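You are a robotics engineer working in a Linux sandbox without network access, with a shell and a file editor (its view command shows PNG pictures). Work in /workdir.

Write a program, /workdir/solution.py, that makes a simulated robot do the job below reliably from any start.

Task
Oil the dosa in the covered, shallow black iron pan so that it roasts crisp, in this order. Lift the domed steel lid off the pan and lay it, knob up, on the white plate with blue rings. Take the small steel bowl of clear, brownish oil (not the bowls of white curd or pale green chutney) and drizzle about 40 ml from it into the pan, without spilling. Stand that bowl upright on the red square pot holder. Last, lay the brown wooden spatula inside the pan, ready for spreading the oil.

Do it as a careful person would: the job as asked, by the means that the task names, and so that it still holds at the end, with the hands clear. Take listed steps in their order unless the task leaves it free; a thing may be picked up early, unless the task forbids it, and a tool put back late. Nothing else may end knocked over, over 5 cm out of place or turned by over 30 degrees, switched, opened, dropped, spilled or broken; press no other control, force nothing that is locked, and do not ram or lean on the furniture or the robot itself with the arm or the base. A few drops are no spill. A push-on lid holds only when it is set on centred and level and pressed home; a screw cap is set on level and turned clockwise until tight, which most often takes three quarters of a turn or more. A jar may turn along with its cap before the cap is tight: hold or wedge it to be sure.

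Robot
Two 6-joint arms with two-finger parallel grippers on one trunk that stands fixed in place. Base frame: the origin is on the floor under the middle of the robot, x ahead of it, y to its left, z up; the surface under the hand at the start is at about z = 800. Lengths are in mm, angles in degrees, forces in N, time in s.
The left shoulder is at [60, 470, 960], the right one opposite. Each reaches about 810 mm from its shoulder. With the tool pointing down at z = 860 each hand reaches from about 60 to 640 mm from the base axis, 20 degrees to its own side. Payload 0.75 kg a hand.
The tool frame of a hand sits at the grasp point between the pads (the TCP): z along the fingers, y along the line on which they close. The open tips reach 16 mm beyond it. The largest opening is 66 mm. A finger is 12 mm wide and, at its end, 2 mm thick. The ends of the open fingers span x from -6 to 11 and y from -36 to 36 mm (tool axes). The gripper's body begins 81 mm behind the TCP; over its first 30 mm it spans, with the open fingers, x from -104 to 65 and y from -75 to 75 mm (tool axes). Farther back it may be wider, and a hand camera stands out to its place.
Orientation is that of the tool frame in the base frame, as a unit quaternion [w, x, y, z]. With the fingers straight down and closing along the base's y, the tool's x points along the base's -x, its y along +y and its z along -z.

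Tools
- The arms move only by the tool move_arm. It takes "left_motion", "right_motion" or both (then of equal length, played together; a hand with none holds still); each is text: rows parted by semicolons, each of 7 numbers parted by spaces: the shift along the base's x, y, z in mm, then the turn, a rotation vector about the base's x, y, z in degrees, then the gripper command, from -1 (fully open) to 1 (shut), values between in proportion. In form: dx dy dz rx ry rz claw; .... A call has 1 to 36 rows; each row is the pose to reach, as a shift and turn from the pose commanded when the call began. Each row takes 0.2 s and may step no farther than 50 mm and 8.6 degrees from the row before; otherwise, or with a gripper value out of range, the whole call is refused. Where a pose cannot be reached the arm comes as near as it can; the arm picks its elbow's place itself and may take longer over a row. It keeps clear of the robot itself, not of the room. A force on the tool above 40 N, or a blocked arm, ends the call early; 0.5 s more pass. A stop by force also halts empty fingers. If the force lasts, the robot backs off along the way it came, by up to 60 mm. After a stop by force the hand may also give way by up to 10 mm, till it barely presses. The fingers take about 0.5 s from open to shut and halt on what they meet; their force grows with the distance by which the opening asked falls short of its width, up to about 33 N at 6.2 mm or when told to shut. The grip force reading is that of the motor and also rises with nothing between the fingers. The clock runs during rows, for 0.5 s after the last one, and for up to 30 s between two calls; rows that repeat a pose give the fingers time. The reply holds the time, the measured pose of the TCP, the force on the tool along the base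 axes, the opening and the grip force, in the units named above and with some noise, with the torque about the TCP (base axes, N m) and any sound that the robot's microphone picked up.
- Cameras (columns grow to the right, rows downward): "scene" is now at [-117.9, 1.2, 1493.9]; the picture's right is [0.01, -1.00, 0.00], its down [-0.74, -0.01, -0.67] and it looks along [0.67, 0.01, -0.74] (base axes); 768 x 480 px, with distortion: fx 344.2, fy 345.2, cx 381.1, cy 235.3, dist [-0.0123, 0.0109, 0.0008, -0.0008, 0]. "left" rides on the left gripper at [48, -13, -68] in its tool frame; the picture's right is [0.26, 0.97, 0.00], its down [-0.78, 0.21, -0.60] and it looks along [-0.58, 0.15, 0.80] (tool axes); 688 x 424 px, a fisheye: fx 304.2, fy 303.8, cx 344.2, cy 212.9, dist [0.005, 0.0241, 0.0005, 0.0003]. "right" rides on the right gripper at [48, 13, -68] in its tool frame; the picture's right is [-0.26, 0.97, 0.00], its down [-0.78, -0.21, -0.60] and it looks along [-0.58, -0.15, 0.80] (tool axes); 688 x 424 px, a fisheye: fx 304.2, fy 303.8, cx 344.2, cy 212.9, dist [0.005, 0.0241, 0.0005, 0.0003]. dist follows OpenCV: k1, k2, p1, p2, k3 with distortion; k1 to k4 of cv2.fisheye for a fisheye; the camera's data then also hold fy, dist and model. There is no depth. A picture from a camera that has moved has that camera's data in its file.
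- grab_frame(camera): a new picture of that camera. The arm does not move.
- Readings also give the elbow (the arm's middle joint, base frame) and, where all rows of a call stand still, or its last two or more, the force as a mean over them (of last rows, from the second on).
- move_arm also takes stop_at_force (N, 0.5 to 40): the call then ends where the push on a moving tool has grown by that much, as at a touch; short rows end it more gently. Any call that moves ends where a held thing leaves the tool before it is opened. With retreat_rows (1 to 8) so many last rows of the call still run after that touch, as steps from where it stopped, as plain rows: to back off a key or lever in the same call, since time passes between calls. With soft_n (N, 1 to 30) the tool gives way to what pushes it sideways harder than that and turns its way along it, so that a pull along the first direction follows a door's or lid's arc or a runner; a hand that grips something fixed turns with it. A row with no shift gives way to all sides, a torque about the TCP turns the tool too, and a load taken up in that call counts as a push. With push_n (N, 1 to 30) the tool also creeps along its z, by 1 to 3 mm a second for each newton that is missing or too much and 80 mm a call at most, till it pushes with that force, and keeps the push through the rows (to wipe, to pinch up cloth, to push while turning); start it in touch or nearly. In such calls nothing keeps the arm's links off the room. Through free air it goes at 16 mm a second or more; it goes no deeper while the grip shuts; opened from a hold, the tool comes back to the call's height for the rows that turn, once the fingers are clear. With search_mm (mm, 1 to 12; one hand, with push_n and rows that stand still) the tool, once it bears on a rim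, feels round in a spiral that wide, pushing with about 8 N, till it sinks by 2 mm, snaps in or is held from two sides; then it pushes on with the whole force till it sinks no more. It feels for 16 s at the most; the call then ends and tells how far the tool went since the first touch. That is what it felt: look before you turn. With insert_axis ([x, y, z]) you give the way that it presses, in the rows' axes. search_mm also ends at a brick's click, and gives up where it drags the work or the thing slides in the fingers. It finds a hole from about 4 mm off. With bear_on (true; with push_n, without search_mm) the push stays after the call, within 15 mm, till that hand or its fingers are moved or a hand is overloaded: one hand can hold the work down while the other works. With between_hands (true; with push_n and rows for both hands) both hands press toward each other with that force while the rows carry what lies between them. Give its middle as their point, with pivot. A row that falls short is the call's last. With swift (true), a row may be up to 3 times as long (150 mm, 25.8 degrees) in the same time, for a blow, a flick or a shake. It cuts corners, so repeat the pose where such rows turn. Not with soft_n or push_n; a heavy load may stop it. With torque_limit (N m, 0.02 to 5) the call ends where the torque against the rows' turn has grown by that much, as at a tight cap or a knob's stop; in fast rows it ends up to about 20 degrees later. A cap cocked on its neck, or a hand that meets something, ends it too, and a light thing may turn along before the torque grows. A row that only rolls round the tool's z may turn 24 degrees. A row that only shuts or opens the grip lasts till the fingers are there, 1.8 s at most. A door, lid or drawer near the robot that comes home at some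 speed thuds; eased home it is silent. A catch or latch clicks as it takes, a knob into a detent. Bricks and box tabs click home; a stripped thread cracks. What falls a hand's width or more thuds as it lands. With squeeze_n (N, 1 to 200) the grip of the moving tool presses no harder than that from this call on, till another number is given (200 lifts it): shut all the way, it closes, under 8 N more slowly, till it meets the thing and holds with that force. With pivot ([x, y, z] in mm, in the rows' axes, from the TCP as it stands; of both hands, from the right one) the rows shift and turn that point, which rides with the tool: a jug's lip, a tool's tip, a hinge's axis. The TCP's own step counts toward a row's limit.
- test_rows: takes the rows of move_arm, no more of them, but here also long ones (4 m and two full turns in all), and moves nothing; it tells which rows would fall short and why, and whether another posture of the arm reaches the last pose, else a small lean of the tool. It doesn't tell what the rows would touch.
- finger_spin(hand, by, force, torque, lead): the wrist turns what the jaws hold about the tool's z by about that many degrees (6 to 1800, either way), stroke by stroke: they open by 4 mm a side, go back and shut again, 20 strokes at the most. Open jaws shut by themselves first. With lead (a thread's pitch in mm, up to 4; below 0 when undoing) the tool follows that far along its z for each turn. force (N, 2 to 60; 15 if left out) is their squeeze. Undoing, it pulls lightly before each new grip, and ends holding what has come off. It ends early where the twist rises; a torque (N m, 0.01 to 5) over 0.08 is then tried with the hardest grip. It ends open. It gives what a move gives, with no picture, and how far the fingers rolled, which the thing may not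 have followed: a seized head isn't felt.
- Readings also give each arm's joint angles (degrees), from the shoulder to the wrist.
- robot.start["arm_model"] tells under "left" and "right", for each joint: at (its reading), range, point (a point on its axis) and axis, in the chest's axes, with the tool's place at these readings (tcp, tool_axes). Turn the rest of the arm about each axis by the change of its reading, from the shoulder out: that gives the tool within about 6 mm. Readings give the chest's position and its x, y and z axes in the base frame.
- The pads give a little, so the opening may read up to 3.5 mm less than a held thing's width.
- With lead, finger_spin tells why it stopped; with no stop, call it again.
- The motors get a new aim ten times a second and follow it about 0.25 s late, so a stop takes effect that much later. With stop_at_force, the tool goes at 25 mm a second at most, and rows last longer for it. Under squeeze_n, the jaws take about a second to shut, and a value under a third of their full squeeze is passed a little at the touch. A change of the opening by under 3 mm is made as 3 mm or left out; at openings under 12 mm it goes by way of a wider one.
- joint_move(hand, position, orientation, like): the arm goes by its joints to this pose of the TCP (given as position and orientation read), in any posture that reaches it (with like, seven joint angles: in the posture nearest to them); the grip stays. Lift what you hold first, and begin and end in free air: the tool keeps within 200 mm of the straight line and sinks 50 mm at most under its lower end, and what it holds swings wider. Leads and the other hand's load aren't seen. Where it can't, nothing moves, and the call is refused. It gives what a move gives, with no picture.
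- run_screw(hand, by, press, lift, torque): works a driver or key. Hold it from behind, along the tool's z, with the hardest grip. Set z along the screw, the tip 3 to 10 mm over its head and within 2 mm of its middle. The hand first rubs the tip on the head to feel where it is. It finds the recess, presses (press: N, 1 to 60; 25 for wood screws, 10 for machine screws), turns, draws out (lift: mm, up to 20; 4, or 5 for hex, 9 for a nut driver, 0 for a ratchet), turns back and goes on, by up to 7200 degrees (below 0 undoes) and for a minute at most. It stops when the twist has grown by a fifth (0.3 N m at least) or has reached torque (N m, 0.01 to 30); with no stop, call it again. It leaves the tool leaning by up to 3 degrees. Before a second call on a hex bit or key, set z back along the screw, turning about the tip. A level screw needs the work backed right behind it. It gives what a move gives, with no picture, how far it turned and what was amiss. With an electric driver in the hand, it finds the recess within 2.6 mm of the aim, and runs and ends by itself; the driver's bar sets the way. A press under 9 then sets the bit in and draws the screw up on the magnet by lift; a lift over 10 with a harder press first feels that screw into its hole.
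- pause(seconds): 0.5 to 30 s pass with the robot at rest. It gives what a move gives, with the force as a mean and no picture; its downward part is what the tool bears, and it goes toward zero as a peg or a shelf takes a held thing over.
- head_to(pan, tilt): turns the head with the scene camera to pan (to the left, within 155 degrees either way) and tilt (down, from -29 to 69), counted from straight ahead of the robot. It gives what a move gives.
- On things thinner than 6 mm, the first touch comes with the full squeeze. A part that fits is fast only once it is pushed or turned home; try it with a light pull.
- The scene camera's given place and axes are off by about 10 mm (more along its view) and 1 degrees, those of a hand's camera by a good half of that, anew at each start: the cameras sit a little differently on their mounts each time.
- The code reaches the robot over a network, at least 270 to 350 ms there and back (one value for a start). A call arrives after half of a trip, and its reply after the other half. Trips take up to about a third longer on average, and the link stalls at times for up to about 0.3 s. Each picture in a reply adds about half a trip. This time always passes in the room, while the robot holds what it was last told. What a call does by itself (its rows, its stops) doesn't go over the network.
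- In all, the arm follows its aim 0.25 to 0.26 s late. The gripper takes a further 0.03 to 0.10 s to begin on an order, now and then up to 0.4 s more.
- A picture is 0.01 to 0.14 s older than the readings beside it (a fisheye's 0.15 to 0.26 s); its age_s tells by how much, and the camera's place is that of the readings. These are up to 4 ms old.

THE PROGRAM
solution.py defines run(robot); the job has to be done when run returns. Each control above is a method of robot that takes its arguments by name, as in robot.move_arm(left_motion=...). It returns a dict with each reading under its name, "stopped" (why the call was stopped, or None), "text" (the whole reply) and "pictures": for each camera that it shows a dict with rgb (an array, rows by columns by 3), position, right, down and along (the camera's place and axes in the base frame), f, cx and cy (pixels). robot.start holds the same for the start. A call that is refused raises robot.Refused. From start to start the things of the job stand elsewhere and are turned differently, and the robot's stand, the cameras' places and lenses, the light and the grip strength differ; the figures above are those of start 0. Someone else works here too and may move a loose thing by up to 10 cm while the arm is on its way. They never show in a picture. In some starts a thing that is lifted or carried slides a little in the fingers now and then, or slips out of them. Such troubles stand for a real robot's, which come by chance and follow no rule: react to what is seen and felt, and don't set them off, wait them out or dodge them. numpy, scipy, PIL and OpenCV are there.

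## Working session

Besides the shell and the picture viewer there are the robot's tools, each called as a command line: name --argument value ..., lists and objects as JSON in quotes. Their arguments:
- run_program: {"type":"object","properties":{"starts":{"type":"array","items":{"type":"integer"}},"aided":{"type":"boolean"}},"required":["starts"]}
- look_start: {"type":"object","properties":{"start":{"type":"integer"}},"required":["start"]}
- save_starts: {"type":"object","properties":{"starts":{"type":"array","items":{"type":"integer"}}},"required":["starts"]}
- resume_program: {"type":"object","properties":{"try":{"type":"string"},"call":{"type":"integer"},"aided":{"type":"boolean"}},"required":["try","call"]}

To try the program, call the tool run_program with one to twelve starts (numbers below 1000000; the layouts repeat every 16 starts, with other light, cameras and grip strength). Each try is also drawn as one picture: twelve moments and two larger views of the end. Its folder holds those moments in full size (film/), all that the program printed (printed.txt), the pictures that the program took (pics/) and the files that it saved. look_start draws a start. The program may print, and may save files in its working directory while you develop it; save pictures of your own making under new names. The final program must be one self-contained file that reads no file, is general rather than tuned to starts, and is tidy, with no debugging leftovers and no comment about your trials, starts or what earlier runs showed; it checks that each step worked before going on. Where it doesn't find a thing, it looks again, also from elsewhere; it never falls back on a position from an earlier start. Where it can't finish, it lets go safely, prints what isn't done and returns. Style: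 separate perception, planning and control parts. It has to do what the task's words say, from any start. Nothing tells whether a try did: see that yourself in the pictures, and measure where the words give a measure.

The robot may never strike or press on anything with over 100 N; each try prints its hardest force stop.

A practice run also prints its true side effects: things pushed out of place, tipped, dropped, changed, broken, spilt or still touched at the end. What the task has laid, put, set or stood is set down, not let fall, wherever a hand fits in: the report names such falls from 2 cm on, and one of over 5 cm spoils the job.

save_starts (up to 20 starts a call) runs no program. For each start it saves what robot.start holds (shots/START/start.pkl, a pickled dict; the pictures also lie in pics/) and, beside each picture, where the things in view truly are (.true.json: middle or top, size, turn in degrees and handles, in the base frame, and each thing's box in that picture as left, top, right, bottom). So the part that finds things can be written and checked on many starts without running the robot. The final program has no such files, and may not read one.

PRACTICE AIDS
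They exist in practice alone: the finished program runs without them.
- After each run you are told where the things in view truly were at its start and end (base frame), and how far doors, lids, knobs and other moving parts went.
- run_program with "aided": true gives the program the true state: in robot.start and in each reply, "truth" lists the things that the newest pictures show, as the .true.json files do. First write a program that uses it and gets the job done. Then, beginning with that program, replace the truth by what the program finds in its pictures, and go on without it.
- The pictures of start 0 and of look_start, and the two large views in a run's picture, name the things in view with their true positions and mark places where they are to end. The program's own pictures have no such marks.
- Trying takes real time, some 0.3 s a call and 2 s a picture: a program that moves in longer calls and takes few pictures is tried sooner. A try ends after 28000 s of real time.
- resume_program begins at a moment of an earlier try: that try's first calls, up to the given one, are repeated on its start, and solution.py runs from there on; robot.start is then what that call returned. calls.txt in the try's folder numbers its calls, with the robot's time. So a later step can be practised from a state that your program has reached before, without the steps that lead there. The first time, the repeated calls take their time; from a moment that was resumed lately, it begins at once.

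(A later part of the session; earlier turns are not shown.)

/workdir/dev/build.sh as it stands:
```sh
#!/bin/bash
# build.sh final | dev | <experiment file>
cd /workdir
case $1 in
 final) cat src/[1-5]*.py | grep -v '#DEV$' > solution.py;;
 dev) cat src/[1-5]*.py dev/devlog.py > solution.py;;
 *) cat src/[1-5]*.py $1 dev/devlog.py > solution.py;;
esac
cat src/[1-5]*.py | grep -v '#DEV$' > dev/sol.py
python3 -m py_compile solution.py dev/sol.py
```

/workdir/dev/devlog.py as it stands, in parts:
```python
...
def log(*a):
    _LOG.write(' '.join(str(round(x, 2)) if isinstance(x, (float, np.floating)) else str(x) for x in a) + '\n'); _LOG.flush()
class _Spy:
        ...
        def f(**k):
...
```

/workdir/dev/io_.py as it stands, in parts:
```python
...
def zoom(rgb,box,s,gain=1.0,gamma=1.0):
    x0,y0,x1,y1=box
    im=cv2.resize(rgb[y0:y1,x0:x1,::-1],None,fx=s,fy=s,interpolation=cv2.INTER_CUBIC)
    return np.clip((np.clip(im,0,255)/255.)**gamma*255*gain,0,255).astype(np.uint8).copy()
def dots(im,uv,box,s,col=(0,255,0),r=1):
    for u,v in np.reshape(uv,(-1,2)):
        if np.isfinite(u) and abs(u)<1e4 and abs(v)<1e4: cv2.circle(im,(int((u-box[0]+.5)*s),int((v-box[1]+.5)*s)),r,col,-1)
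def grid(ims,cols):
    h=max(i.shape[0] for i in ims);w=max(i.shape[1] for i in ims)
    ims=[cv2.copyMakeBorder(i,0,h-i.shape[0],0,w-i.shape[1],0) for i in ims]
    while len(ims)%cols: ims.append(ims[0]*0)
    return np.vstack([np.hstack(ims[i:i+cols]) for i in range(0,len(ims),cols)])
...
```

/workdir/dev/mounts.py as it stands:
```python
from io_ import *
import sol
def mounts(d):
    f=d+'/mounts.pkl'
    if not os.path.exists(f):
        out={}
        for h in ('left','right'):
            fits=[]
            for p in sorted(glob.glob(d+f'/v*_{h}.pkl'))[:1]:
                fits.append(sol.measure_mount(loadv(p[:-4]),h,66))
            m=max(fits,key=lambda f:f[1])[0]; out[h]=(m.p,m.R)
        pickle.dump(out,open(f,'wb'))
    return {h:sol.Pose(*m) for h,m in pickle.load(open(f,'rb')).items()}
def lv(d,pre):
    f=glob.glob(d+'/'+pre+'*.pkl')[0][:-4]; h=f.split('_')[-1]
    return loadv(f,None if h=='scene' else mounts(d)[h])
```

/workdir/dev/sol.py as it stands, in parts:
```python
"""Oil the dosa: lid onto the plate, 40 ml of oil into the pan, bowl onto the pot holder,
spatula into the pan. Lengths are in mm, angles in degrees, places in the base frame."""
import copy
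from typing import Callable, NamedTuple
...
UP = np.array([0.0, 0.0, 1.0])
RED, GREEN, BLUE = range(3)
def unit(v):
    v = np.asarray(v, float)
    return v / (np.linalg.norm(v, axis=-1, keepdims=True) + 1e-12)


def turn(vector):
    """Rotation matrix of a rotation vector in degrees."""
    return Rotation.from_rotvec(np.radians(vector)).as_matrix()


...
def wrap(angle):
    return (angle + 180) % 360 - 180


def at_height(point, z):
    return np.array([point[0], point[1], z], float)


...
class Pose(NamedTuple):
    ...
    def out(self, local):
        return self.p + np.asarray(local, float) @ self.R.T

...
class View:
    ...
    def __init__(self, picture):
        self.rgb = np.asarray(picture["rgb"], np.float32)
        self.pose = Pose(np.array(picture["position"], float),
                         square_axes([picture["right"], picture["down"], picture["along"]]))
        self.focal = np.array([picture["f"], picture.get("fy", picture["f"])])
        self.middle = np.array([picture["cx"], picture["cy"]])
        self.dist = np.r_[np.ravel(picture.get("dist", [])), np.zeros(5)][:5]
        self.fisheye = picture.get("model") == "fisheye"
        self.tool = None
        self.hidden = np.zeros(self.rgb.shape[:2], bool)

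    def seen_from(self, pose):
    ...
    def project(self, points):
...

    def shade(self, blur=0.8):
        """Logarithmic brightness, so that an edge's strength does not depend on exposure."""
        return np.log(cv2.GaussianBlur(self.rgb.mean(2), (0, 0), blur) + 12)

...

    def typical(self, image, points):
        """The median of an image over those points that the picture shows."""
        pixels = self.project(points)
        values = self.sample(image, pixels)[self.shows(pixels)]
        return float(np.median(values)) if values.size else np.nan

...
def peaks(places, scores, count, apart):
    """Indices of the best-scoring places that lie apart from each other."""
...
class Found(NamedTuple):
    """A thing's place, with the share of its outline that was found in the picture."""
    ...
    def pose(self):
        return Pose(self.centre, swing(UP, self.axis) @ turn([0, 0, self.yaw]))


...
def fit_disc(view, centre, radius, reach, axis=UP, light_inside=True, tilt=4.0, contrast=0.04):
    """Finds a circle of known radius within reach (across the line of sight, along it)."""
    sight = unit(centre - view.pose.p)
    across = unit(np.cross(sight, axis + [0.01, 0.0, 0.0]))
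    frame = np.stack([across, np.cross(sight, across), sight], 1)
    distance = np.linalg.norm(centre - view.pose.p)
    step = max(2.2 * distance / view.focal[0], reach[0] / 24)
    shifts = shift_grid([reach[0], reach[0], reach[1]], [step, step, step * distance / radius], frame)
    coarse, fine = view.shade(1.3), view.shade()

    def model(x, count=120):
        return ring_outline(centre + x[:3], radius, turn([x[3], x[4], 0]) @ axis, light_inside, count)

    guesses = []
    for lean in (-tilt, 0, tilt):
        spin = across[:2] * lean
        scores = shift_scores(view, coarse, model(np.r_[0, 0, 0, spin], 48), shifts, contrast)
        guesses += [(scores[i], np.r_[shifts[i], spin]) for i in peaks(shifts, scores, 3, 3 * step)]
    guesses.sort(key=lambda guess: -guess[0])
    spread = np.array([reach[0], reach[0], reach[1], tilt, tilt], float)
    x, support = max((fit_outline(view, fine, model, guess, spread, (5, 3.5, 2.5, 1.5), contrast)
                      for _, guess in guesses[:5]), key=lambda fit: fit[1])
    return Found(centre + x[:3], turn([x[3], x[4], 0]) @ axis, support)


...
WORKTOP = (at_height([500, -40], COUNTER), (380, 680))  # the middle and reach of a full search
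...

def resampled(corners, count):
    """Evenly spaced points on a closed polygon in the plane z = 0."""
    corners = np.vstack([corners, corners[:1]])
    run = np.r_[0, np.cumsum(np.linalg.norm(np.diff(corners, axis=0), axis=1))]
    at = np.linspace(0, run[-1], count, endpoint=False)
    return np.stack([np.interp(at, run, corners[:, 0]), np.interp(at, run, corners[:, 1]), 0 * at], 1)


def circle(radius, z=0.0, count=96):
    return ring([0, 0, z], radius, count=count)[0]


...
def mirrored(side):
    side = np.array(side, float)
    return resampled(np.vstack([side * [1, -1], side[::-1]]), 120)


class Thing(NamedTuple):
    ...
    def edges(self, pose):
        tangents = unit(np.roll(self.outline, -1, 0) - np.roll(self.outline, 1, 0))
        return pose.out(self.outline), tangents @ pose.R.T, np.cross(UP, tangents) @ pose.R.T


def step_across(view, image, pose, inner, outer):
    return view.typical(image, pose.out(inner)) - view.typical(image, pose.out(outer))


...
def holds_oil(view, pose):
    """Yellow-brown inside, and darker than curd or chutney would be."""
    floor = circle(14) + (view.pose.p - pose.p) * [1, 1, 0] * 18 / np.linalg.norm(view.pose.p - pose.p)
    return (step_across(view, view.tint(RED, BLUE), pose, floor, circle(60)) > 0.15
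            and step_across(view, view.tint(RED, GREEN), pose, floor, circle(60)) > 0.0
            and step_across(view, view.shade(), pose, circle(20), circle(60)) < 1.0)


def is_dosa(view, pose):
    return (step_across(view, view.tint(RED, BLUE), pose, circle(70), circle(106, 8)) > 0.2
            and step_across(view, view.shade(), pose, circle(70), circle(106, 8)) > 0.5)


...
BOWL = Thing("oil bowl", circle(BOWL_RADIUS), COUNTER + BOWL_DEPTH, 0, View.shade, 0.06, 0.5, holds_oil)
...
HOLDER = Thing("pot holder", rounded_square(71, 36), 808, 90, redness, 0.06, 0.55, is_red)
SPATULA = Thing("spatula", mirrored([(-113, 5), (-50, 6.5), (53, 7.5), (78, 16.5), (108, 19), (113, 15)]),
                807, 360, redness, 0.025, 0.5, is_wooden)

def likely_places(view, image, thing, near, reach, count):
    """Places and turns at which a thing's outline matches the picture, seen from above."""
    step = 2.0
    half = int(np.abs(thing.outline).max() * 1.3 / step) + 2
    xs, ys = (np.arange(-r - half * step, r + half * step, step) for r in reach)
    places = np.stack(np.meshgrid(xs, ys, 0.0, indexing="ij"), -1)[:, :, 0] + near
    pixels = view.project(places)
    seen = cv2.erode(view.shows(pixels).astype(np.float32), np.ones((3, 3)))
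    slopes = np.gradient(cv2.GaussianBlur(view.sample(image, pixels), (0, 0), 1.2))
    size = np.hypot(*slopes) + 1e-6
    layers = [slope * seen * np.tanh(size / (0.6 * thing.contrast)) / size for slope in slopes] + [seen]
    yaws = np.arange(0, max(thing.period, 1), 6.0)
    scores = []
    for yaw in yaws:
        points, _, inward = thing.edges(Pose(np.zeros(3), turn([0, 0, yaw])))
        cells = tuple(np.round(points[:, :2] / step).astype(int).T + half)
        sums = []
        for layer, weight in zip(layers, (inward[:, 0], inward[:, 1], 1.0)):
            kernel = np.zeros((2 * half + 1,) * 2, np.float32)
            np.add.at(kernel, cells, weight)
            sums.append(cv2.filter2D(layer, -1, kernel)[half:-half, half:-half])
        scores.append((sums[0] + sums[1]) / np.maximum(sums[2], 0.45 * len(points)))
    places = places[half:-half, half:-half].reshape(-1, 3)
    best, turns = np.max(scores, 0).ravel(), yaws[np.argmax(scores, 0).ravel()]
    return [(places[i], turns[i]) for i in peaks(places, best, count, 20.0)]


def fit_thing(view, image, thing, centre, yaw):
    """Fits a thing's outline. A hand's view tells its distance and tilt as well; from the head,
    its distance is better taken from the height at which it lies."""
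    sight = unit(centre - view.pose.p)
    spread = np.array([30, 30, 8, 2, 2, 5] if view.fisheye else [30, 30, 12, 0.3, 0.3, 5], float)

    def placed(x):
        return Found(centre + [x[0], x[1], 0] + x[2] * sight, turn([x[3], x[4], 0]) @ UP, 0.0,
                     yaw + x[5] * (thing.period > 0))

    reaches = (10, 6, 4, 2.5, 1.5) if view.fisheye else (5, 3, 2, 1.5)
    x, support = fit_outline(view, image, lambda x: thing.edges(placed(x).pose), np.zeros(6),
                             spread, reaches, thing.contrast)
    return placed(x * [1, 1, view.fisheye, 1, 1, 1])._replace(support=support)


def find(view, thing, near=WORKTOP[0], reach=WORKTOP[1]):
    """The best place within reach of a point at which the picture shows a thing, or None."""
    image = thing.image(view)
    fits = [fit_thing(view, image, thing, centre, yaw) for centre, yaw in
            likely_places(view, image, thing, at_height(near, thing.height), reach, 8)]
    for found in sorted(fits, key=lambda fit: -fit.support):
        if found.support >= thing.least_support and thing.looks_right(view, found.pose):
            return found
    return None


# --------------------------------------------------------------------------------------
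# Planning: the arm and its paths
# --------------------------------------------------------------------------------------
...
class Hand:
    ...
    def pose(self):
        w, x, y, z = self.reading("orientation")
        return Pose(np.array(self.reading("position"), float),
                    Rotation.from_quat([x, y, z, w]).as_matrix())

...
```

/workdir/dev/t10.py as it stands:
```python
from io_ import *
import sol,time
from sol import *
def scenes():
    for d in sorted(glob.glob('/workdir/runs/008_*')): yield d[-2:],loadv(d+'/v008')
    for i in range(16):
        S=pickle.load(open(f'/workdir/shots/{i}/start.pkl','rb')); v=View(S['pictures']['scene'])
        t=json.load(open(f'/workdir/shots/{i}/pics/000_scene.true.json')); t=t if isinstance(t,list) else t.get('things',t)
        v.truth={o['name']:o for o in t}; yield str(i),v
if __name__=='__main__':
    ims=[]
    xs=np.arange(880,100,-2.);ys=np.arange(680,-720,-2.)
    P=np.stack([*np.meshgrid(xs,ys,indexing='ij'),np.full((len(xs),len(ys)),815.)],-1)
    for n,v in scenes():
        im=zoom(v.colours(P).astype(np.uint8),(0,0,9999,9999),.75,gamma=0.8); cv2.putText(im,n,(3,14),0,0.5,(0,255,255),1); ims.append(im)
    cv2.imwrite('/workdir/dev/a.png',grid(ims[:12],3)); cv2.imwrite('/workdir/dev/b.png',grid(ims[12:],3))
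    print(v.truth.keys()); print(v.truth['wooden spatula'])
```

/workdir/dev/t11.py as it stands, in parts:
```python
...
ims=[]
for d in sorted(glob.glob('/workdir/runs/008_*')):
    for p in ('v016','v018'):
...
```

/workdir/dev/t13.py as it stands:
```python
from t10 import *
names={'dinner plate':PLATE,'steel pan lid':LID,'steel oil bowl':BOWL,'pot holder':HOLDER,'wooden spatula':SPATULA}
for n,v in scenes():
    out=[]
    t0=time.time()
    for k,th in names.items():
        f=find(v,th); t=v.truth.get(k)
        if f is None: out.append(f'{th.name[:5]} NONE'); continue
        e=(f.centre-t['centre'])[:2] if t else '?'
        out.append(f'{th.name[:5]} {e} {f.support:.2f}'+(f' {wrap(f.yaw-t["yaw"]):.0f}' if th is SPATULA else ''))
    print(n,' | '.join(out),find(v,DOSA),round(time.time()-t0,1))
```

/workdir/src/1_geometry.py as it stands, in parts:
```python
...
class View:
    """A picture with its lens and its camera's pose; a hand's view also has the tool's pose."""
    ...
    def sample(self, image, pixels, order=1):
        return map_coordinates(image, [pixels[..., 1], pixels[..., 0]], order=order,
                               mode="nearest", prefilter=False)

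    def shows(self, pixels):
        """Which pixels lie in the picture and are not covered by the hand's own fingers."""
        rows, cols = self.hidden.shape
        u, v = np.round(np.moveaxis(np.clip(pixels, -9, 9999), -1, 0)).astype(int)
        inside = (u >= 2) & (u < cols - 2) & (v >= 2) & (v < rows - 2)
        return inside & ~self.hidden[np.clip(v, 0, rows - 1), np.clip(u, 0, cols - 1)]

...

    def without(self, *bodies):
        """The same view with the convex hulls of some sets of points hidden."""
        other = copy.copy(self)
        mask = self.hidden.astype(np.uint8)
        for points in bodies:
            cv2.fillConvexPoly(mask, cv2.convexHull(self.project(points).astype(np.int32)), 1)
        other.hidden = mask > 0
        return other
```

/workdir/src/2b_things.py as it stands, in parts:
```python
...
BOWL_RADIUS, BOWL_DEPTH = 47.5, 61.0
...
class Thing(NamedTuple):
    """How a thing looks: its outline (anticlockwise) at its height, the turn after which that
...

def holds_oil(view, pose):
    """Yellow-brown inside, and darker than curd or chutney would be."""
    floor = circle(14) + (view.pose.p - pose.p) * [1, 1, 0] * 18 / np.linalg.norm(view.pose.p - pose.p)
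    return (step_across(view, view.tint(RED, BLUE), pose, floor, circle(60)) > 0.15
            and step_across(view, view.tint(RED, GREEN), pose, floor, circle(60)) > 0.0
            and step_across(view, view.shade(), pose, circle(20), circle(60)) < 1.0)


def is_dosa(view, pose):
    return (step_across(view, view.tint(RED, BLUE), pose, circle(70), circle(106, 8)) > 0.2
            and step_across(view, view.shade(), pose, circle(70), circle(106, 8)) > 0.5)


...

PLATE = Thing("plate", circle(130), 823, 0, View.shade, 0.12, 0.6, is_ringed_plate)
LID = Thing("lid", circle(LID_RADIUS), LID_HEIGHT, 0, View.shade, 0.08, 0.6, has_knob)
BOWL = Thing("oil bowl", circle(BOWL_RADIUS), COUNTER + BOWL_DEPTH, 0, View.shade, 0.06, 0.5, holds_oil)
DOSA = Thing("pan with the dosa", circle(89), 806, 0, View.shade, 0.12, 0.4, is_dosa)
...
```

View /workdir/dev/a.png

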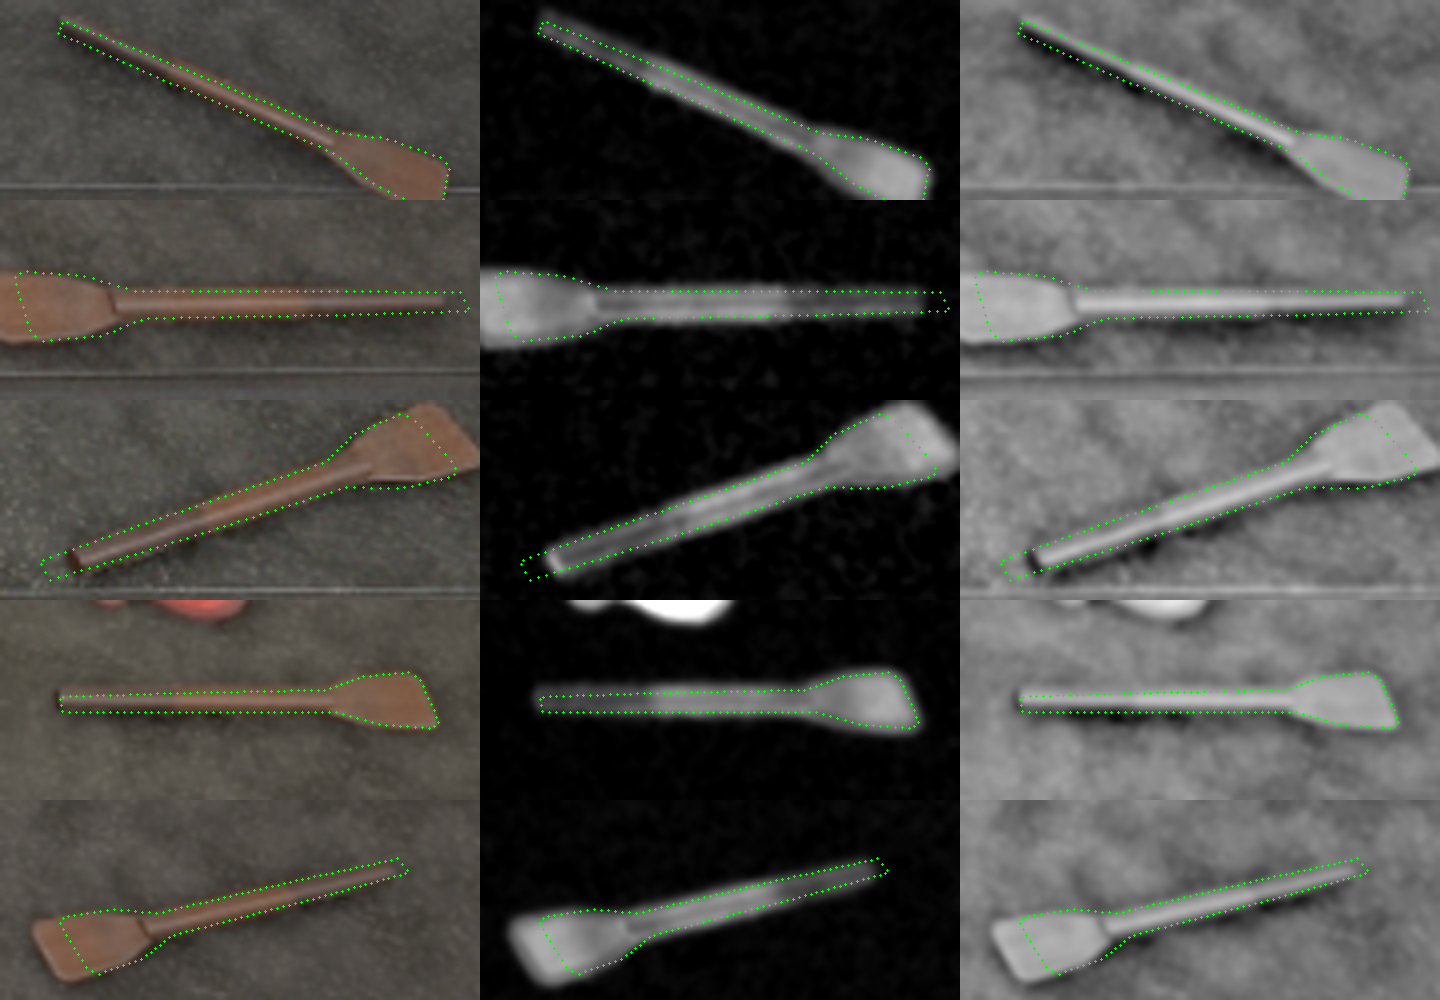

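```bash
cd /workdir; python3 - <<'E'
s=open('src/1_geometry.py').read()
a=s.index('    def shade(self'); b=s.index('    def typical(')
s=s[:a]+'''    def blurred(self, blur):
        if blur not in self.blurs:
            self.blurs[blur] = cv2.GaussianBlur(self.rgb, (0, 0), blur) + 12
        return self.blurs[blur]

    def shade(self, blur=0.8):
        """Logarithmic brightness, so that an edge's strength does not depend on exposure."""
        return np.log(self.blurred(blur) @ np.full(3, 1 / 3, np.float32))

    def tint(self, more, less, blur=0.9):
        """Logarithmic ratio of two colour channels."""
        return np.log(self.blurred(blur)[..., more] / self.blurred(blur)[..., less])

'''+s[b:]
s=s.replace("        self.tool = None\n","        self.tool = None\n        self.blurs = {}\n")
open('src/1_geometry.py','w').write(s)

s=open('src/2b_things.py').read()
a=s.index('def find(')
s=s[:a]+'''def find(view, thing, near=WORKTOP[0], reach=WORKTOP[1]):
    """The best place within reach of a point at which the picture shows a thing, or None."""
    image = thing.image(view)
    places = likely_places(view, image, thing, at_height(near, thing.height), reach, 80)
    alike = (place for place in places if thing.looks_right(view, place.pose))
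    fits = [fit_thing(view, image, thing, place) for place in islice(alike, 5)]
    for found in sorted(fits, key=lambda fit: -fit.support):
        if found.support >= thing.least_support and thing.looks_right(view, found.pose):
            return found
    return None


'''
s=s.replace("return [(places[i], turns[i]) for i in peaks(places, best, count, 20.0)]","return [Found(places[i], UP, best[i], turns[i]) for i in peaks(places, best, count, 20.0)\n            if best[i] > 0.15]")
s=s.replace("def fit_thing(view, image, thing, centre, yaw):","def fit_thing(view, image, thing, guess):")
s=s.replace("    sight = unit(centre - view.pose.p)\n    spread","    sight = unit(guess.centre - view.pose.p)\n    spread")
s=s.replace("""        return Found(centre + [x[0], x[1], 0] + x[2] * sight, turn([x[3], x[4], 0]) @ UP, 0.0,
                     yaw + x[5] * (thing.period > 0))""","""        return Found(guess.centre + [x[0], x[1], 0] + x[2] * sight, turn([x[3], x[4], 0]) @ guess.axis,
                     0.0, guess.yaw + x[5] * (thing.period > 0))""")
s=s.replace('''def resampled(corners, count):
    """Evenly spaced points on a closed polygon in the plane z = 0."""
    corners = np.vstack([corners, corners[:1]])
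    run = np.r_[0, np.cumsum(np.linalg.norm(np.diff(corners, axis=0), axis=1))]
''','''def resampled(corners, count, density=(1, 1)):
    """Points on a closed polygon in the plane z = 0, spread with a density along x and along y."""
    corners = np.vstack([corners, corners[:1]])
    run = np.r_[0, np.cumsum(np.linalg.norm(np.diff(corners, axis=0) * density, axis=1))]
''')
s=s.replace("side[::-1]]), 120)","side[::-1]]), 120, (1, 4))")
s=s.replace("mirrored([(-113, 5), (-50, 6.5), (53, 7.5), (78, 16.5), (108, 19), (113, 15)])","mirrored([(-113, 5.5), (-50, 7), (53, 8), (78, 16.5), (108, 19), (113, 15)])")
s=s.replace("807, 360, redness, 0.025, 0.5","807, 360, redness, 0.025, 0.45")
s=s.replace("pose, floor, circle(60)) > 0.15","pose, floor, circle(60)) > 0.06").replace("pose, floor, circle(60)) > 0.0\n","pose, floor, circle(60)) > -0.02\n")
s=s.replace("circle(106, 8)) > 0.2\n","circle(106, 8)) > 0.2\n            and step_across(view, view.tint(RED, GREEN), pose, circle(70), circle(106, 8)) < 0.45\n")
open('src/2b_things.py','w').write(s)
E
sed -i 's/^import copy$/import copy\nfrom itertools import islice/' src/1_geometry.py
dev/build.sh final; cd dev; python3 t13.py; cat > t15.py <<'E'
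from mounts import *
from sol import *
ims=[]
for d in sorted(glob.glob('/workdir/runs/008_*')):
    for p in ('v016','v018'):
        v=lv(d,p); t=v.truth['wooden spatula']; f=find(v,SPATULA,np.array(t['centre']),(110,110)); h=find(v,HOLDER,np.array(v.truth['pot holder']['centre']),(110,110)) if 'pot holder' in v.truth else None
        im=zoom(v.rgb,(0,0,688,424),.56,gamma=.7)
        for th,g in ((SPATULA,f),(HOLDER,h)):
            if g: dots(im,v.project(th.edges(g.pose)[0]),(0,0),.56)
        print(d[-2:],p,f and (f.centre-t['centre'],round(f.support,2),round(wrap(f.yaw-t['yaw'])),f.axis*57),h and (h.centre-v.truth['pot holder']['centre'],round(h.support,2),h.axis*57)); ims.append(im)
cv2.imwrite('b.png',grid(ims,4))
E
python3 t15.py
```

```text
16 plate [-12.  -18.1] 1.00 | lid [-17.3 -12.5] 0.98 | oil b [-23.6 -14.3] 0.80 | pot h [ -6.8 -14.5] 0.93 | spatu [-13.4 -11.2] 0.64 0 None 9.4
17 plate [-3.2 -8.3] 1.00 | lid [-1.9 -6.7] 0.97 | oil b NONE | pot h [-10.6  -3.7] 0.77 | spatu [ 2.2 -9.7] 0.64 1 None 10.3
18 plate [-2.8 16.4] 1.00 | lid [-4.2 10. ] 0.97 | oil b [-0.4 11.8] 0.76 | pot h [ 5.8 -0.9] 0.95 | spatu [0.  4.8] 0.66 1 None 10.3
21 plate [ 5.7 -0.7] 1.00 | lid [-0.2 -1.6] 1.00 | oil b [ 3.2 -4.2] 0.72 | pot h [  6.5 -10.6] 0.81 | spatu [-2.4 -0.9] 0.69 1 None 10.0
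23 plate [ -0.1 -19. ] 1.00 | lid [  1.3 -16.9] 0.97 | oil b [  8.7 -15.6] 0.71 | pot h [ 13.8 -35.9] 0.95 | spatu [  6.4 -21.6] 0.63 1 None 11.1
24 plate [ -8.7 -19.2] 1.00 | lid [ -8.2 -10. ] 1.00 | oil b [-13.3  -4.6] 0.72 | pot h [ 8.4 -7.2] 0.88 | spatu [-2.2 -5.2] 0.61 1 None 9.6
26 plate [-2.3 -7. ] 1.00 | lid [-5.2  4.3] 0.98 | oil b [-16.2   8. ] 0.79 | pot h [-11.8  27. ] 0.92 | spatu [-0.2 18.5] 0.76 0 None 11.0
30 plate [-19.7  -1.1] 1.00 | lid [-24.7   0.1] 0.96 | oil b [-30.4  -0.8] 0.81 | pot h [-29.1  16.2] 0.74 | spatu [-25.1   0.7] 0.63 0 None 10.1
0 plate [8.7 2.6] 1.00 | lid [ 4.3 -0.9] 0.94 | oil b [16.  -3.8] 0.68 | pot h [19.2 -3.6] 0.70 | spatu [ 3.3 -4.2] 0.65 1 None 10.5
1 plate [12.2  2.3] 1.00 | lid [ 16.  -10.3] 0.96 | oil b [   9.8 -432.1] 0.52 | pot h [ 14.2 -32.1] 0.79 | spatu [ 14.9 -31.1] 0.57 1 None 10.3
2 plate [ 3.  -3.8] 1.00 | lid [-5.4 -3.5] 0.94 | oil b [-11.7  -4.1] 0.78 | pot h [-2.2 -9.4] 0.92 | spatu [-8.4  1.4] 0.77 0 None 10.1
3 plate [-5.7 14.1] 1.00 | lid [-9.4 17.2] 0.98 | oil b [-11.5  20.5] 0.65 | pot h [-23.1  23.1] 0.93 | spatu [-5.9 24.5] 0.80 1 None 10.2
4 plate [ 1.3 -9.8] 1.00 | lid [ -4.  -10.3] 0.93 | oil b NONE | pot h [-9.4 -4.6] 0.93 | spatu [ -5.4 -26.1] 0.60 -1 None 10.4
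5 plate [20.7  3.7] 1.00 | lid [20.9  0. ] 0.97 | oil b [   4.4 -404.2] 0.60 | pot h [ 36.3 -13.6] 0.79 | spatu [24.1 -5.6] 0.72 1 None 10.6
6 plate [11.4  5.2] 1.00 | lid [ 2.2 -2.2] 0.96 | oil b [ 8.  -9.7] 0.79 | pot h [-17.9  -7.6] 0.75 | spatu [-8.  -5.6] 0.55 -1 None 10.3
7 plate [5.  9.2] 1.00 | lid [2.3 8.2] 0.95 | oil b [8.3 8.1] 0.73 | pot h [ 9.  -6.6] 0.86 | spatu [3.1 7.4] 0.72 1 None 9.7
8 plate [19.7  1.8] 1.00 | lid [14.9 -3.9] 0.99 | oil b [21.8 -6. ] 0.70 | pot h [ 28.2 -13.5] 0.86 | spatu [10.3 -6. ] 0.57 -2 None 10.2
9 plate [  8.8 -12.1] 1.00 | lid [  7.4 -13.5] 0.98 | oil b [ 45.8 254. ] 0.50 | pot h [ -4.6 -16.4] 0.83 | spatu [  8.7 -17.2] 0.74 1 None 9.7
10 plate [ 5.3 -0.2] 1.00 | lid [ 3.8 -1. ] 0.96 | oil b [9.6 0.8] 0.74 | pot h [-0.7 11.8] 0.73 | spatu [ 6.9 -2. ] 0.80 1 None 10.4
11 plate [19.3 11.1] 1.00 | lid [ 2.8 -1.7] 0.94 | oil b [ -35.2 -328.7] 0.61 | pot h [-18.3  -4.3] 0.91 | spatu [-7.4 -5.3] 0.72 -0 None 10.0
12 plate [ 8.3 -5.9] 1.00 | lid [14.6 -7.2] 0.96 | oil b NONE | pot h [  8.8 -12.2] 0.84 | spatu [ 23.  -17.4] 0.79 2 None 10.3
13 plate [ -1.6 -15.2] 1.00 | lid [-10.  -15.6] 0.95 | oil b [-18.3 -19.3] 0.78 | pot h [-22.7  -5.5] 0.94 | spatu [-14.7 -13.4] 0.55 -1 None 9.8
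14 plate [-22.4 -25.7] 1.00 | lid [-19.6 -17.5] 0.99 | oil b [ 4.8 86.3] 0.51 | pot h [-8.6 -2.3] 0.80 | spatu [ -9.4 -17.3] 0.63 1 None 10.5
15 plate [-28.9 -15.8] 1.00 | lid [-27.6  -9. ] 0.97 | oil b [-116.8  -31.3] 0.58 | pot h [-20.9   7.4] 0.78 | spatu [-18.5  -8.3] 0.88 0 None 10.9
16 v016 (array([10.6, -3.9, -7.8]), 0.91, -1, array([ 0.4,  0.6, 57. ])) (array([  4.9, -18.9,  11.8]), 0.93, array([-0.4,  2.4, 56.9]))
16 v018 (array([ 1.9,  8.8, -8.3]), 0.88, 1, array([-0.3, -1. , 57. ])) (array([-8.2, -4.1,  2.2]), 0.84, array([ 0. ,  0.4, 57. ]))
17 v016 (array([ -1.3, -49.9,   6.6]), 0.78, 179, array([-0.1, -0.8, 57. ])) (array([-16.8,  12.5,   5.3]), 0.81, array([-1.6, -0.1, 57. ]))
17 v018 (array([ 6.2, -4.1,  1. ]), 0.7, -1, array([-1.2, -5.5, 56.7])) (array([-14.4,  -2.7,   8.6]), 0.76, array([-2.5, -1.6, 56.9]))
18 v016 (array([-4.3, 15.7, -0.1]), 0.97, 2, array([ 0.6, -1.5, 57. ])) (array([ 4.3, -1.6,  4.2]), 0.92, array([-1.3, -1.2, 57. ]))
18 v018 (array([ 1.8, 12.3, -1.3]), 0.88, 1, array([ 1. , -2.1, 57. ])) (array([31. ,  7.8,  2.9]), 0.69, array([-1.7, -0.3, 57. ]))
21 v016 (array([ 1.7, 16.8, -5.9]), 0.9, -2, array([ 0. , -0.6, 57. ])) (array([  2.4, -11.3,  12.8]), 0.81, array([-1.4, -2.5, 56.9]))
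21 v018 (array([  0.4, -58.9,   0.7]), 0.71, -2, array([-0. , -1.1, 57. ])) (array([  5.9, -18.8,   6.2]), 0.85, array([-2.5, -0.3, 56.9]))
23 v016 (array([ -0.4, -16.8,   3.2]), 0.79, 4, array([ 0.1, -1.6, 57. ])) (array([-11.3, -12.9,   3.3]), 0.93, array([-3.3,  2.3, 56.9]))
23 v018 (array([-8.3,  1.3, -0.1]), 0.56, 5, array([-0.3, -1.2, 57. ])) (array([-14.6,  -5.9,   2.1]), 0.91, array([-2.6,  0.5, 56.9]))
24 v016 (array([ -4.1, -11.6,   9.8]), 0.87, 3, array([-1. , -2.7, 56.9])) (array([13.7,  6.3, 10.8]), 0.84, array([ 1.1,  2.4, 56.9]))
24 v018 (array([ -5. , -12.9,  -1.3]), 0.92, 4, array([-2.1, -3.5, 56.9])) None
26 v016 (array([ -9.9,   0.5, -13.7]), 0.96, 5, array([ 0. ,  0.8, 57. ])) (array([-22.4,   7.2,  -0.1]), 0.96, array([-0.5,  0.7, 57. ]))
26 v018 None (array([-24. ,  21.5,   0.3]), 0.89, array([-0.3, -1.5, 57. ]))
30 v016 (array([-10.8, -21.6,   0.3]), 0.91, 0, array([-0.5, -1.6, 57. ])) (array([-18.7,  -8.2,   3.7]), 0.86, array([ 0.8,  3.8, 56.9]))
30 v018 (array([-11.7,  -7.9,  -6.4]), 0.92, 2, array([-0.2, -2.6, 56.9])) (array([-23.7,   9. ,  -4. ]), 0.8, array([ 0.9,  1.3, 57. ]))
```

View /workdir/dev/b.png

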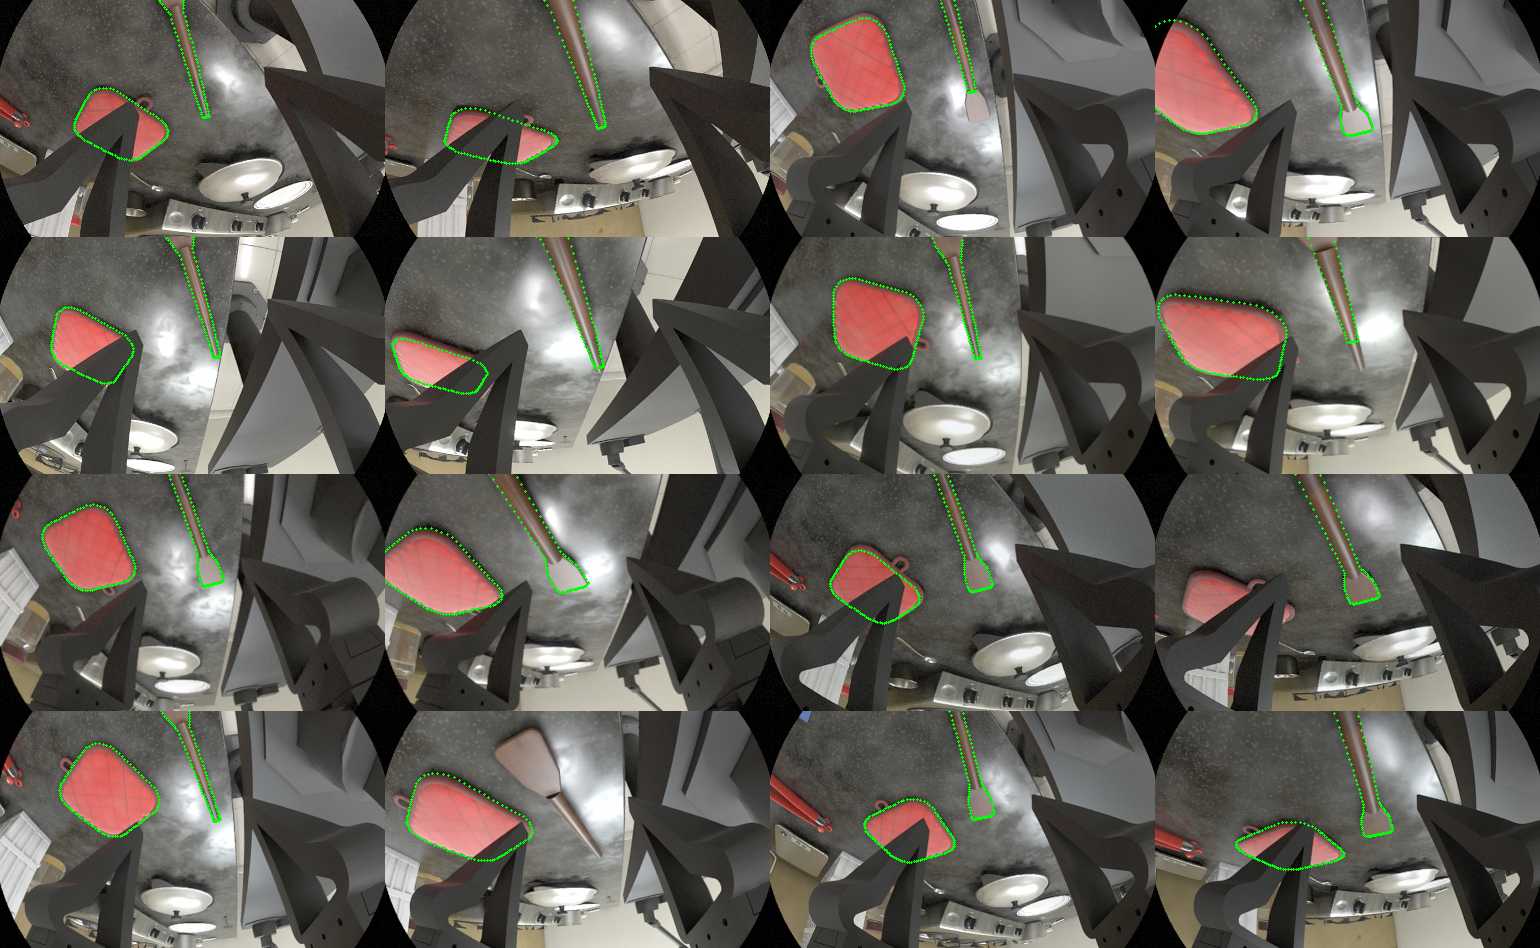

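```bash
cd /workdir/dev; cat > t14.py <<'E'
from t10 import *
ims=[]
for n,v in list(scenes()):
    if n not in '16 17 21 24 30 1 4 5 12 14 15 9'.split() or 'steel oil bowl' not in v.truth: continue
    t=v.truth['steel oil bowl']; im=v.shade(); c=at_height(t['centre'],861)
    pl=likely_places(v,im,BOWL,at_height(WORKTOP[0],861),WORKTOP[1],80)
    u,w=v.project(c).astype(int); box=(u-40,w-32,u+40,w+32); a=zoom(v.rgb,box,4,gamma=.7)
    for i,p in enumerate(pl):
        if np.linalg.norm(p.centre-c)<45:
            f=fit_thing(v,im,BOWL,p); pose=f.pose
            floor = circle(14) + (v.pose.p - pose.p) * [1, 1, 0] * 18 / np.linalg.norm(v.pose.p - pose.p)
            print(n,i,(p.centre-c)[:2],round(p.support,2),holds_oil(v,p.pose),(f.centre-c)[:2],round(f.support,2),[round(x,2) for x in (step_across(v, v.tint(RED, BLUE), pose, floor, circle(60)),step_across(v, v.tint(RED, GREEN), pose, floor, circle(60)),step_across(v, v.shade(), pose, circle(20), circle(60)))])
            dots(a,v.project(BOWL.edges(f.pose)[0][::3]),box,4); dots(a,v.project(pose.out(floor[::6])),box,4,(0,0,255))
    ims.append(a)
cv2.imwrite('a.png',grid(ims,4))
E
python3 t14.py
```

```text
16 3 [-22. -12.] 0.58 True [-23.6 -14.3] 0.8 [0.17, 0.02, 0.37]
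17 46 [  2. -12.] 0.4 True [ 2.7 -5.4] 0.58 [0.18, 0.0, 0.22]
21 12 [ 2. -4.] 0.5 True [ 3.2 -4.2] 0.72 [0.16, 0.01, 0.22]
24 10 [-14. -14.] 0.54 True [-13.3  -4.6] 0.72 [0.12, 0.03, 0.23]
30 25 [-30.   0.] 0.46 True [-30.4  -0.8] 0.81 [0.21, 0.03, 0.21]
4 21 [ -2. -14.] 0.48 True [ -3.1 -13.5] 0.77 [0.18, 0.03, 0.25]
5 9 [40.  2.] 0.54 False [32.9  0.5] 0.66 [0.14, 0.03, 0.28]
9 60 [ 14. -16.] 0.4 True [ 13.5 -14.2] 0.71 [0.17, 0.02, 0.18]
12 10 [40. -2.] 0.51 False [31.  -3.1] 0.61 [0.11, 0.01, 0.26]
14 24 [-24. -22.] 0.47 True [-23.4 -13.9] 0.75 [0.12, 0.0, 0.28]
15 5 [-10. -20.] 0.55 False [ -9.8 -16.5] 0.55 [-0.02, -0.01, 0.38]
15 60 [-14. -40.] 0.4 False [-13.2 -32.3] 0.42 [-0.01, -0.0, 0.17]
```

View /workdir/dev/a.png

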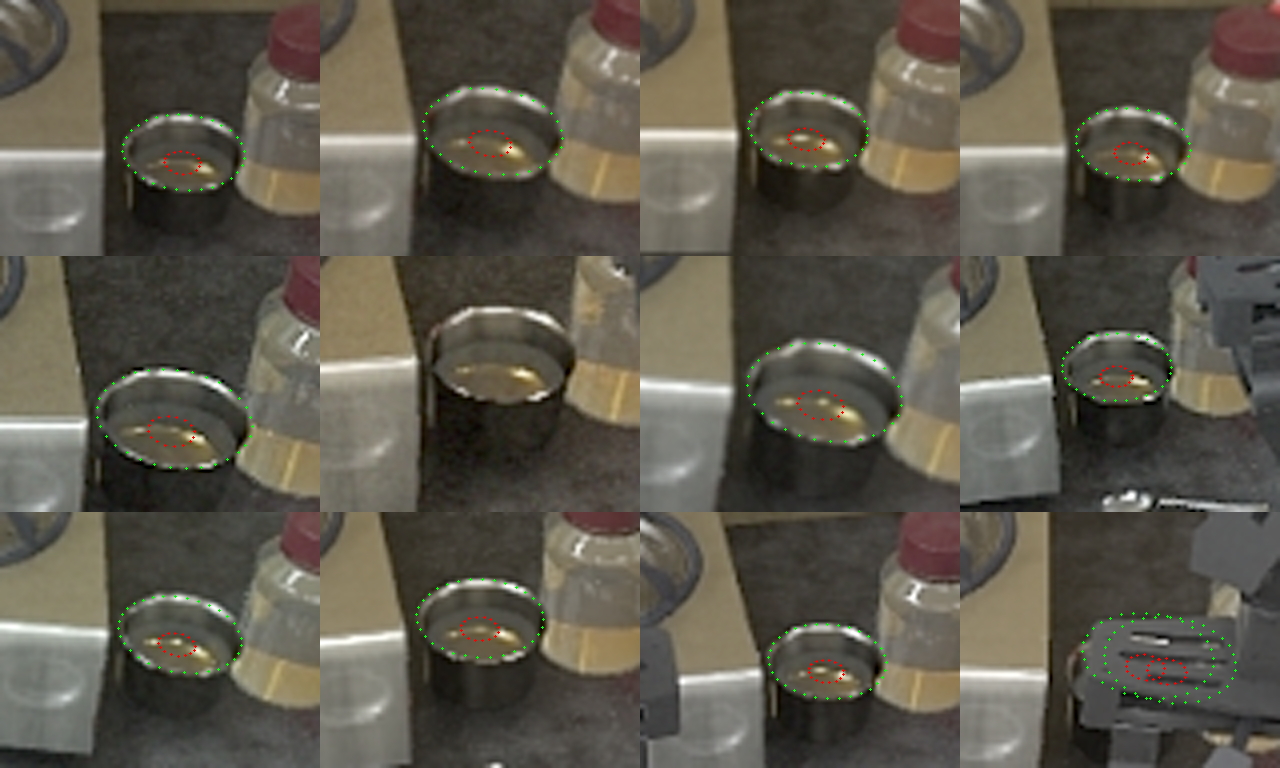

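```bash
cd /workdir; python3 - <<'E'
s=open('src/1_geometry.py').read()
a=s.index('    def typical('); b=s.index('    def without(')
s=s[:a]+'''    def typical(self, image, points, share=0.5):
        """A quantile of an image over those points that the picture shows."""
        pixels = self.project(points)
        values = self.sample(image, pixels)[self.shows(pixels)]
        return float(np.quantile(values, share)) if values.size else np.nan

'''+s[b:]
open('src/1_geometry.py','w').write(s)
s=open('src/2b_things.py').read()
a=s.index('def holds_oil'); b=s.index('def is_dosa')
s=s[:a]+'''def holds_oil(view, pose):
    """Partly yellow-brown inside, and mostly darker than curd or chutney would be."""
    inside = pose.out(np.vstack([circle(r, count=24) for r in (10, 20, 28, 35)]))
    around = pose.out(circle(60))
    yellowness, shade = view.tint(RED, BLUE), view.shade()
    return (view.typical(yellowness, inside, 0.85) - view.typical(yellowness, around) > 0.12
            and view.typical(view.tint(RED, GREEN), inside) - view.typical(view.tint(RED, GREEN), around) < 0.15
            and view.typical(shade, inside, 0.3) - view.typical(shade, around) < 0.8)


'''+s[b:]
s=s.replace('''PLATE = Thing(''','''def glints(view):
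    """Thin bright lines, such as a steel rim."""
    width = 9 if view.fisheye else 5
    return cv2.morphologyEx(view.shade(0.6), cv2.MORPH_TOPHAT, np.ones((width, width)))


PLATE = Thing(''')
s=s.replace("COUNTER + BOWL_DEPTH, 0, View.shade, 0.06, 0.5, holds_oil","COUNTER + BOWL_DEPTH, 0, glints, 0.06, 0.5, holds_oil")
open('src/2b_things.py','w').write(s)
E
dev/build.sh final; cd dev; cat > t14.py <<'E'
from t10 import *
from mounts import *
def views():
    yield from scenes()
    for d in sorted(glob.glob('/workdir/runs/008_*')):
        yield d[-2:]+'h',lv(d,'v011')
for n,v in views():
    if 'steel oil bowl' not in v.truth: print(n,'hidden',find(v,BOWL)); continue
    t=v.truth['steel oil bowl']; im=glints(v); c=at_height(t['centre'],861)
    pl=likely_places(v,im,BOWL,at_height(WORKTOP[0],861),WORKTOP[1],80)
    out=[]
    for i,p in enumerate(pl):
        if holds_oil(v,p.pose) and len(out)<4:
            f=fit_thing(v,im,BOWL,p); out.append(f'#{i} {p.support:.2f} {(f.centre-c)[:2].round()} {f.support:.2f} {int(holds_oil(v,f.pose))}')
    print(n,' | '.join(out))
E
python3 t14.py
```

```text
16 #0 0.48 [-23. -16.] 0.71 1 | #3 0.34 [ 98. 685.] 0.52 1 | #5 0.30 [ 99. 685.] 0.55 1 | #10 0.27 [ -53. -408.] 0.40 1
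17 #2 0.44 [ 3. -6.] 0.68 1 | #7 0.35 [ 186. -501.] 0.34 1 | #23 0.25 [-464. -481.] 0.33 1 | #24 0.25 [117. 169.] 0.43 1
18 #0 0.51 [-1. 11.] 0.74 1 | #3 0.33 [119. 731.] 0.47 1 | #6 0.30 [-60.  19.] 0.40 1 | #12 0.28 [-471. -514.] 0.28 1
21 #5 0.33 [ 186. -494.] 0.31 1 | #13 0.26 [-53.   1.] 0.41 1 | #16 0.25 [-249. -546.] 0.48 1 | #21 0.25 [32. 79.] 0.33 1
23 #3 0.42 [  9. -17.] 0.59 1 | #6 0.34 [109. 691.] 0.52 1 | #28 0.24 [-48.  -9.] 0.38 1 | #31 0.24 [-198. -369.] 0.40 1
24 #3 0.42 [-13.  -5.] 0.63 1 | #5 0.37 [ 88. 684.] 0.46 1 | #19 0.26 [-69.   1.] 0.43 1 | #29 0.24 [  8. 670.] 0.40 1
26 #0 0.57 [-16.   8.] 0.75 1 | #10 0.29 [-461. -542.] 0.29 1 | #11 0.29 [-72.  13.] 0.37 1 | #17 0.27 [ 166. -456.] 0.33 1
30 #0 0.53 [-31.  -1.] 0.83 1 | #7 0.36 [ 139. -493.] 0.41 1 | #13 0.32 [ 88. 172.] 0.49 1 | #16 0.30 [-476. -468.] 0.34 1
0 #0 0.42 [16. -5.] 0.66 0 | #6 0.36 [143. 224.] 0.56 1 | #17 0.27 [-161. -531.] 0.28 1 | #22 0.26 [-242. -553.] 0.41 1
1 #0 0.37 [-13.  -6.] 0.28 1 | #1 0.37 [161. 208.] 0.51 1 | #4 0.32 [ 80. 387.] 0.47 1 | #5 0.32 [124. 248.] 0.53 1
2 #0 0.58 [-12.  -4.] 0.71 1 | #3 0.37 [114. 203.] 0.49 0 | #12 0.31 [  45. -110.] 0.45 1 | #18 0.27 [-483. -515.] 0.29 1
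3 #2 0.43 [-12.  20.] 0.72 1 | #3 0.38 [-473. -528.] 0.41 1 | #8 0.33 [ -8. 457.] 0.46 1 | #19 0.27 [-15. -28.] 0.36 1
4 #0 0.45 [ -2. -14.] 0.71 1 | #8 0.30 [ 171. -519.] 0.32 1 | #11 0.28 [119. 166.] 0.47 1 | #16 0.27 [  4. 255.] 0.28 1
5 #1 0.42 [ 58. 377.] 0.50 1 | #7 0.39 [ 93. 233.] 0.45 0 | #13 0.35 [   4. -402.] 0.45 1 | #15 0.33 [155. 227.] 0.45 1
6 #4 0.35 [  8. -11.] 0.74 1 | #7 0.32 [-482. -523.] 0.36 1 | #9 0.30 [ -48. -122.] 0.46 1 | #11 0.29 [ 85. 218.] 0.47 1
7 #6 0.39 [122. 718.] 0.51 1 | #8 0.39 [9. 6.] 0.58 1 | #17 0.33 [-46.  14.] 0.45 1 | #23 0.29 [142. 161.] 0.57 1
8 #0 0.45 [23. -6.] 0.60 1 | #17 0.30 [150. 713.] 0.45 1 | #19 0.30 [  -9. -352.] 0.46 1 | #20 0.29 [ 29. 219.] 0.33 0
9 #3 0.38 [ 15. -16.] 0.73 1 | #6 0.34 [140. 223.] 0.52 1 | #7 0.33 [-460. -538.] 0.35 1 | #10 0.30 [ 45. 388.] 0.34 1
10 #6 0.40 [134. 236.] 0.62 1 | #17 0.31 [  8. 396.] 0.42 1 | #23 0.29 [  92. -142.] 0.39 1 | #24 0.29 [ 65. 262.] 0.33 1
11 #7 0.32 [147. 216.] 0.47 1 | #10 0.30 [-487. -570.] 0.37 1 | #14 0.28 [-488. -525.] 0.35 1 | #17 0.27 [-299. -599.] 0.41 1
12 #11 0.30 [ 92. 231.] 0.38 1 | #15 0.27 [142. 180.] 0.48 1 | #17 0.27 [ 26. 298.] 0.32 1 | #18 0.27 [  16. -406.] 0.49 1
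13 #0 0.44 [-19. -20.] 0.75 1 | #6 0.32 [106. 157.] 0.40 1 | #12 0.30 [ 45. 183.] 0.41 1 | #18 0.27 [-75. -17.] 0.31 1
14 #2 0.44 [-23. -15.] 0.69 1 | #10 0.32 [108. 171.] 0.47 0 | #15 0.31 [ 49. 170.] 0.45 1 | #24 0.29 [-11. 663.] 0.34 1
15 #1 0.42 [ 79. 209.] 0.50 1 | #3 0.39 [145. 443.] 0.39 1 | #6 0.35 [ 39. -46.] 0.44 1 | #10 0.32 [139. 261.] 0.54 1
16h #0 0.68 [  1. -11.] 0.96 1 | #6 0.29 [122. 143.] 0.32 1 | #7 0.27 [-206.  112.] 0.29 1 | #8 0.26 [  92. -145.] 0.24 1
17h #0 0.35 [-2.  3.] 0.90 1 | #1 0.34 [168. 238.] 0.32 1 | #5 0.28 [-218.  148.] 0.29 1 | #20 0.23 [-220.  156.] 0.31 1
18h #0 0.72 [-5.  2.] 0.99 1 | #3 0.34 [140. 228.] 0.38 1 | #17 0.25 [ 137. -365.] 0.25 0 | #22 0.25 [ 141. -345.] 0.28 1
21h #3 0.35 [180. 233.] 0.40 1 | #4 0.35 [-0.  2.] 0.94 1 | #7 0.29 [-213.  148.] 0.26 1 | #11 0.27 [156. 238.] 0.48 1
23h #0 0.67 [-3. -4.] 0.91 1 | #10 0.34 [139. 212.] 0.46 1 | #39 0.23 [ 88. 154.] 0.26 1 | #57 0.21 [  75. -110.] 0.21 1
24h #1 0.37 [151. 233.] 0.45 1 | #2 0.35 [ 160. -146.] 0.36 0 | #4 0.32 [-222.  122.] 0.26 0 | #7 0.31 [164. 233.] 0.32 1
26h #1 0.60 [-5. -8.] 0.93 1 | #7 0.35 [112. 195.] 0.68 1 | #9 0.33 [157. 189.] 0.38 1 | #26 0.24 [  74. -114.] 0.22 1
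30h #0 0.77 [-3. -7.] 0.96 1 | #6 0.36 [134. 196.] 0.41 0 | #9 0.35 [-217.  114.] 0.34 1 | #19 0.27 [184. -99.] 0.28 1
```

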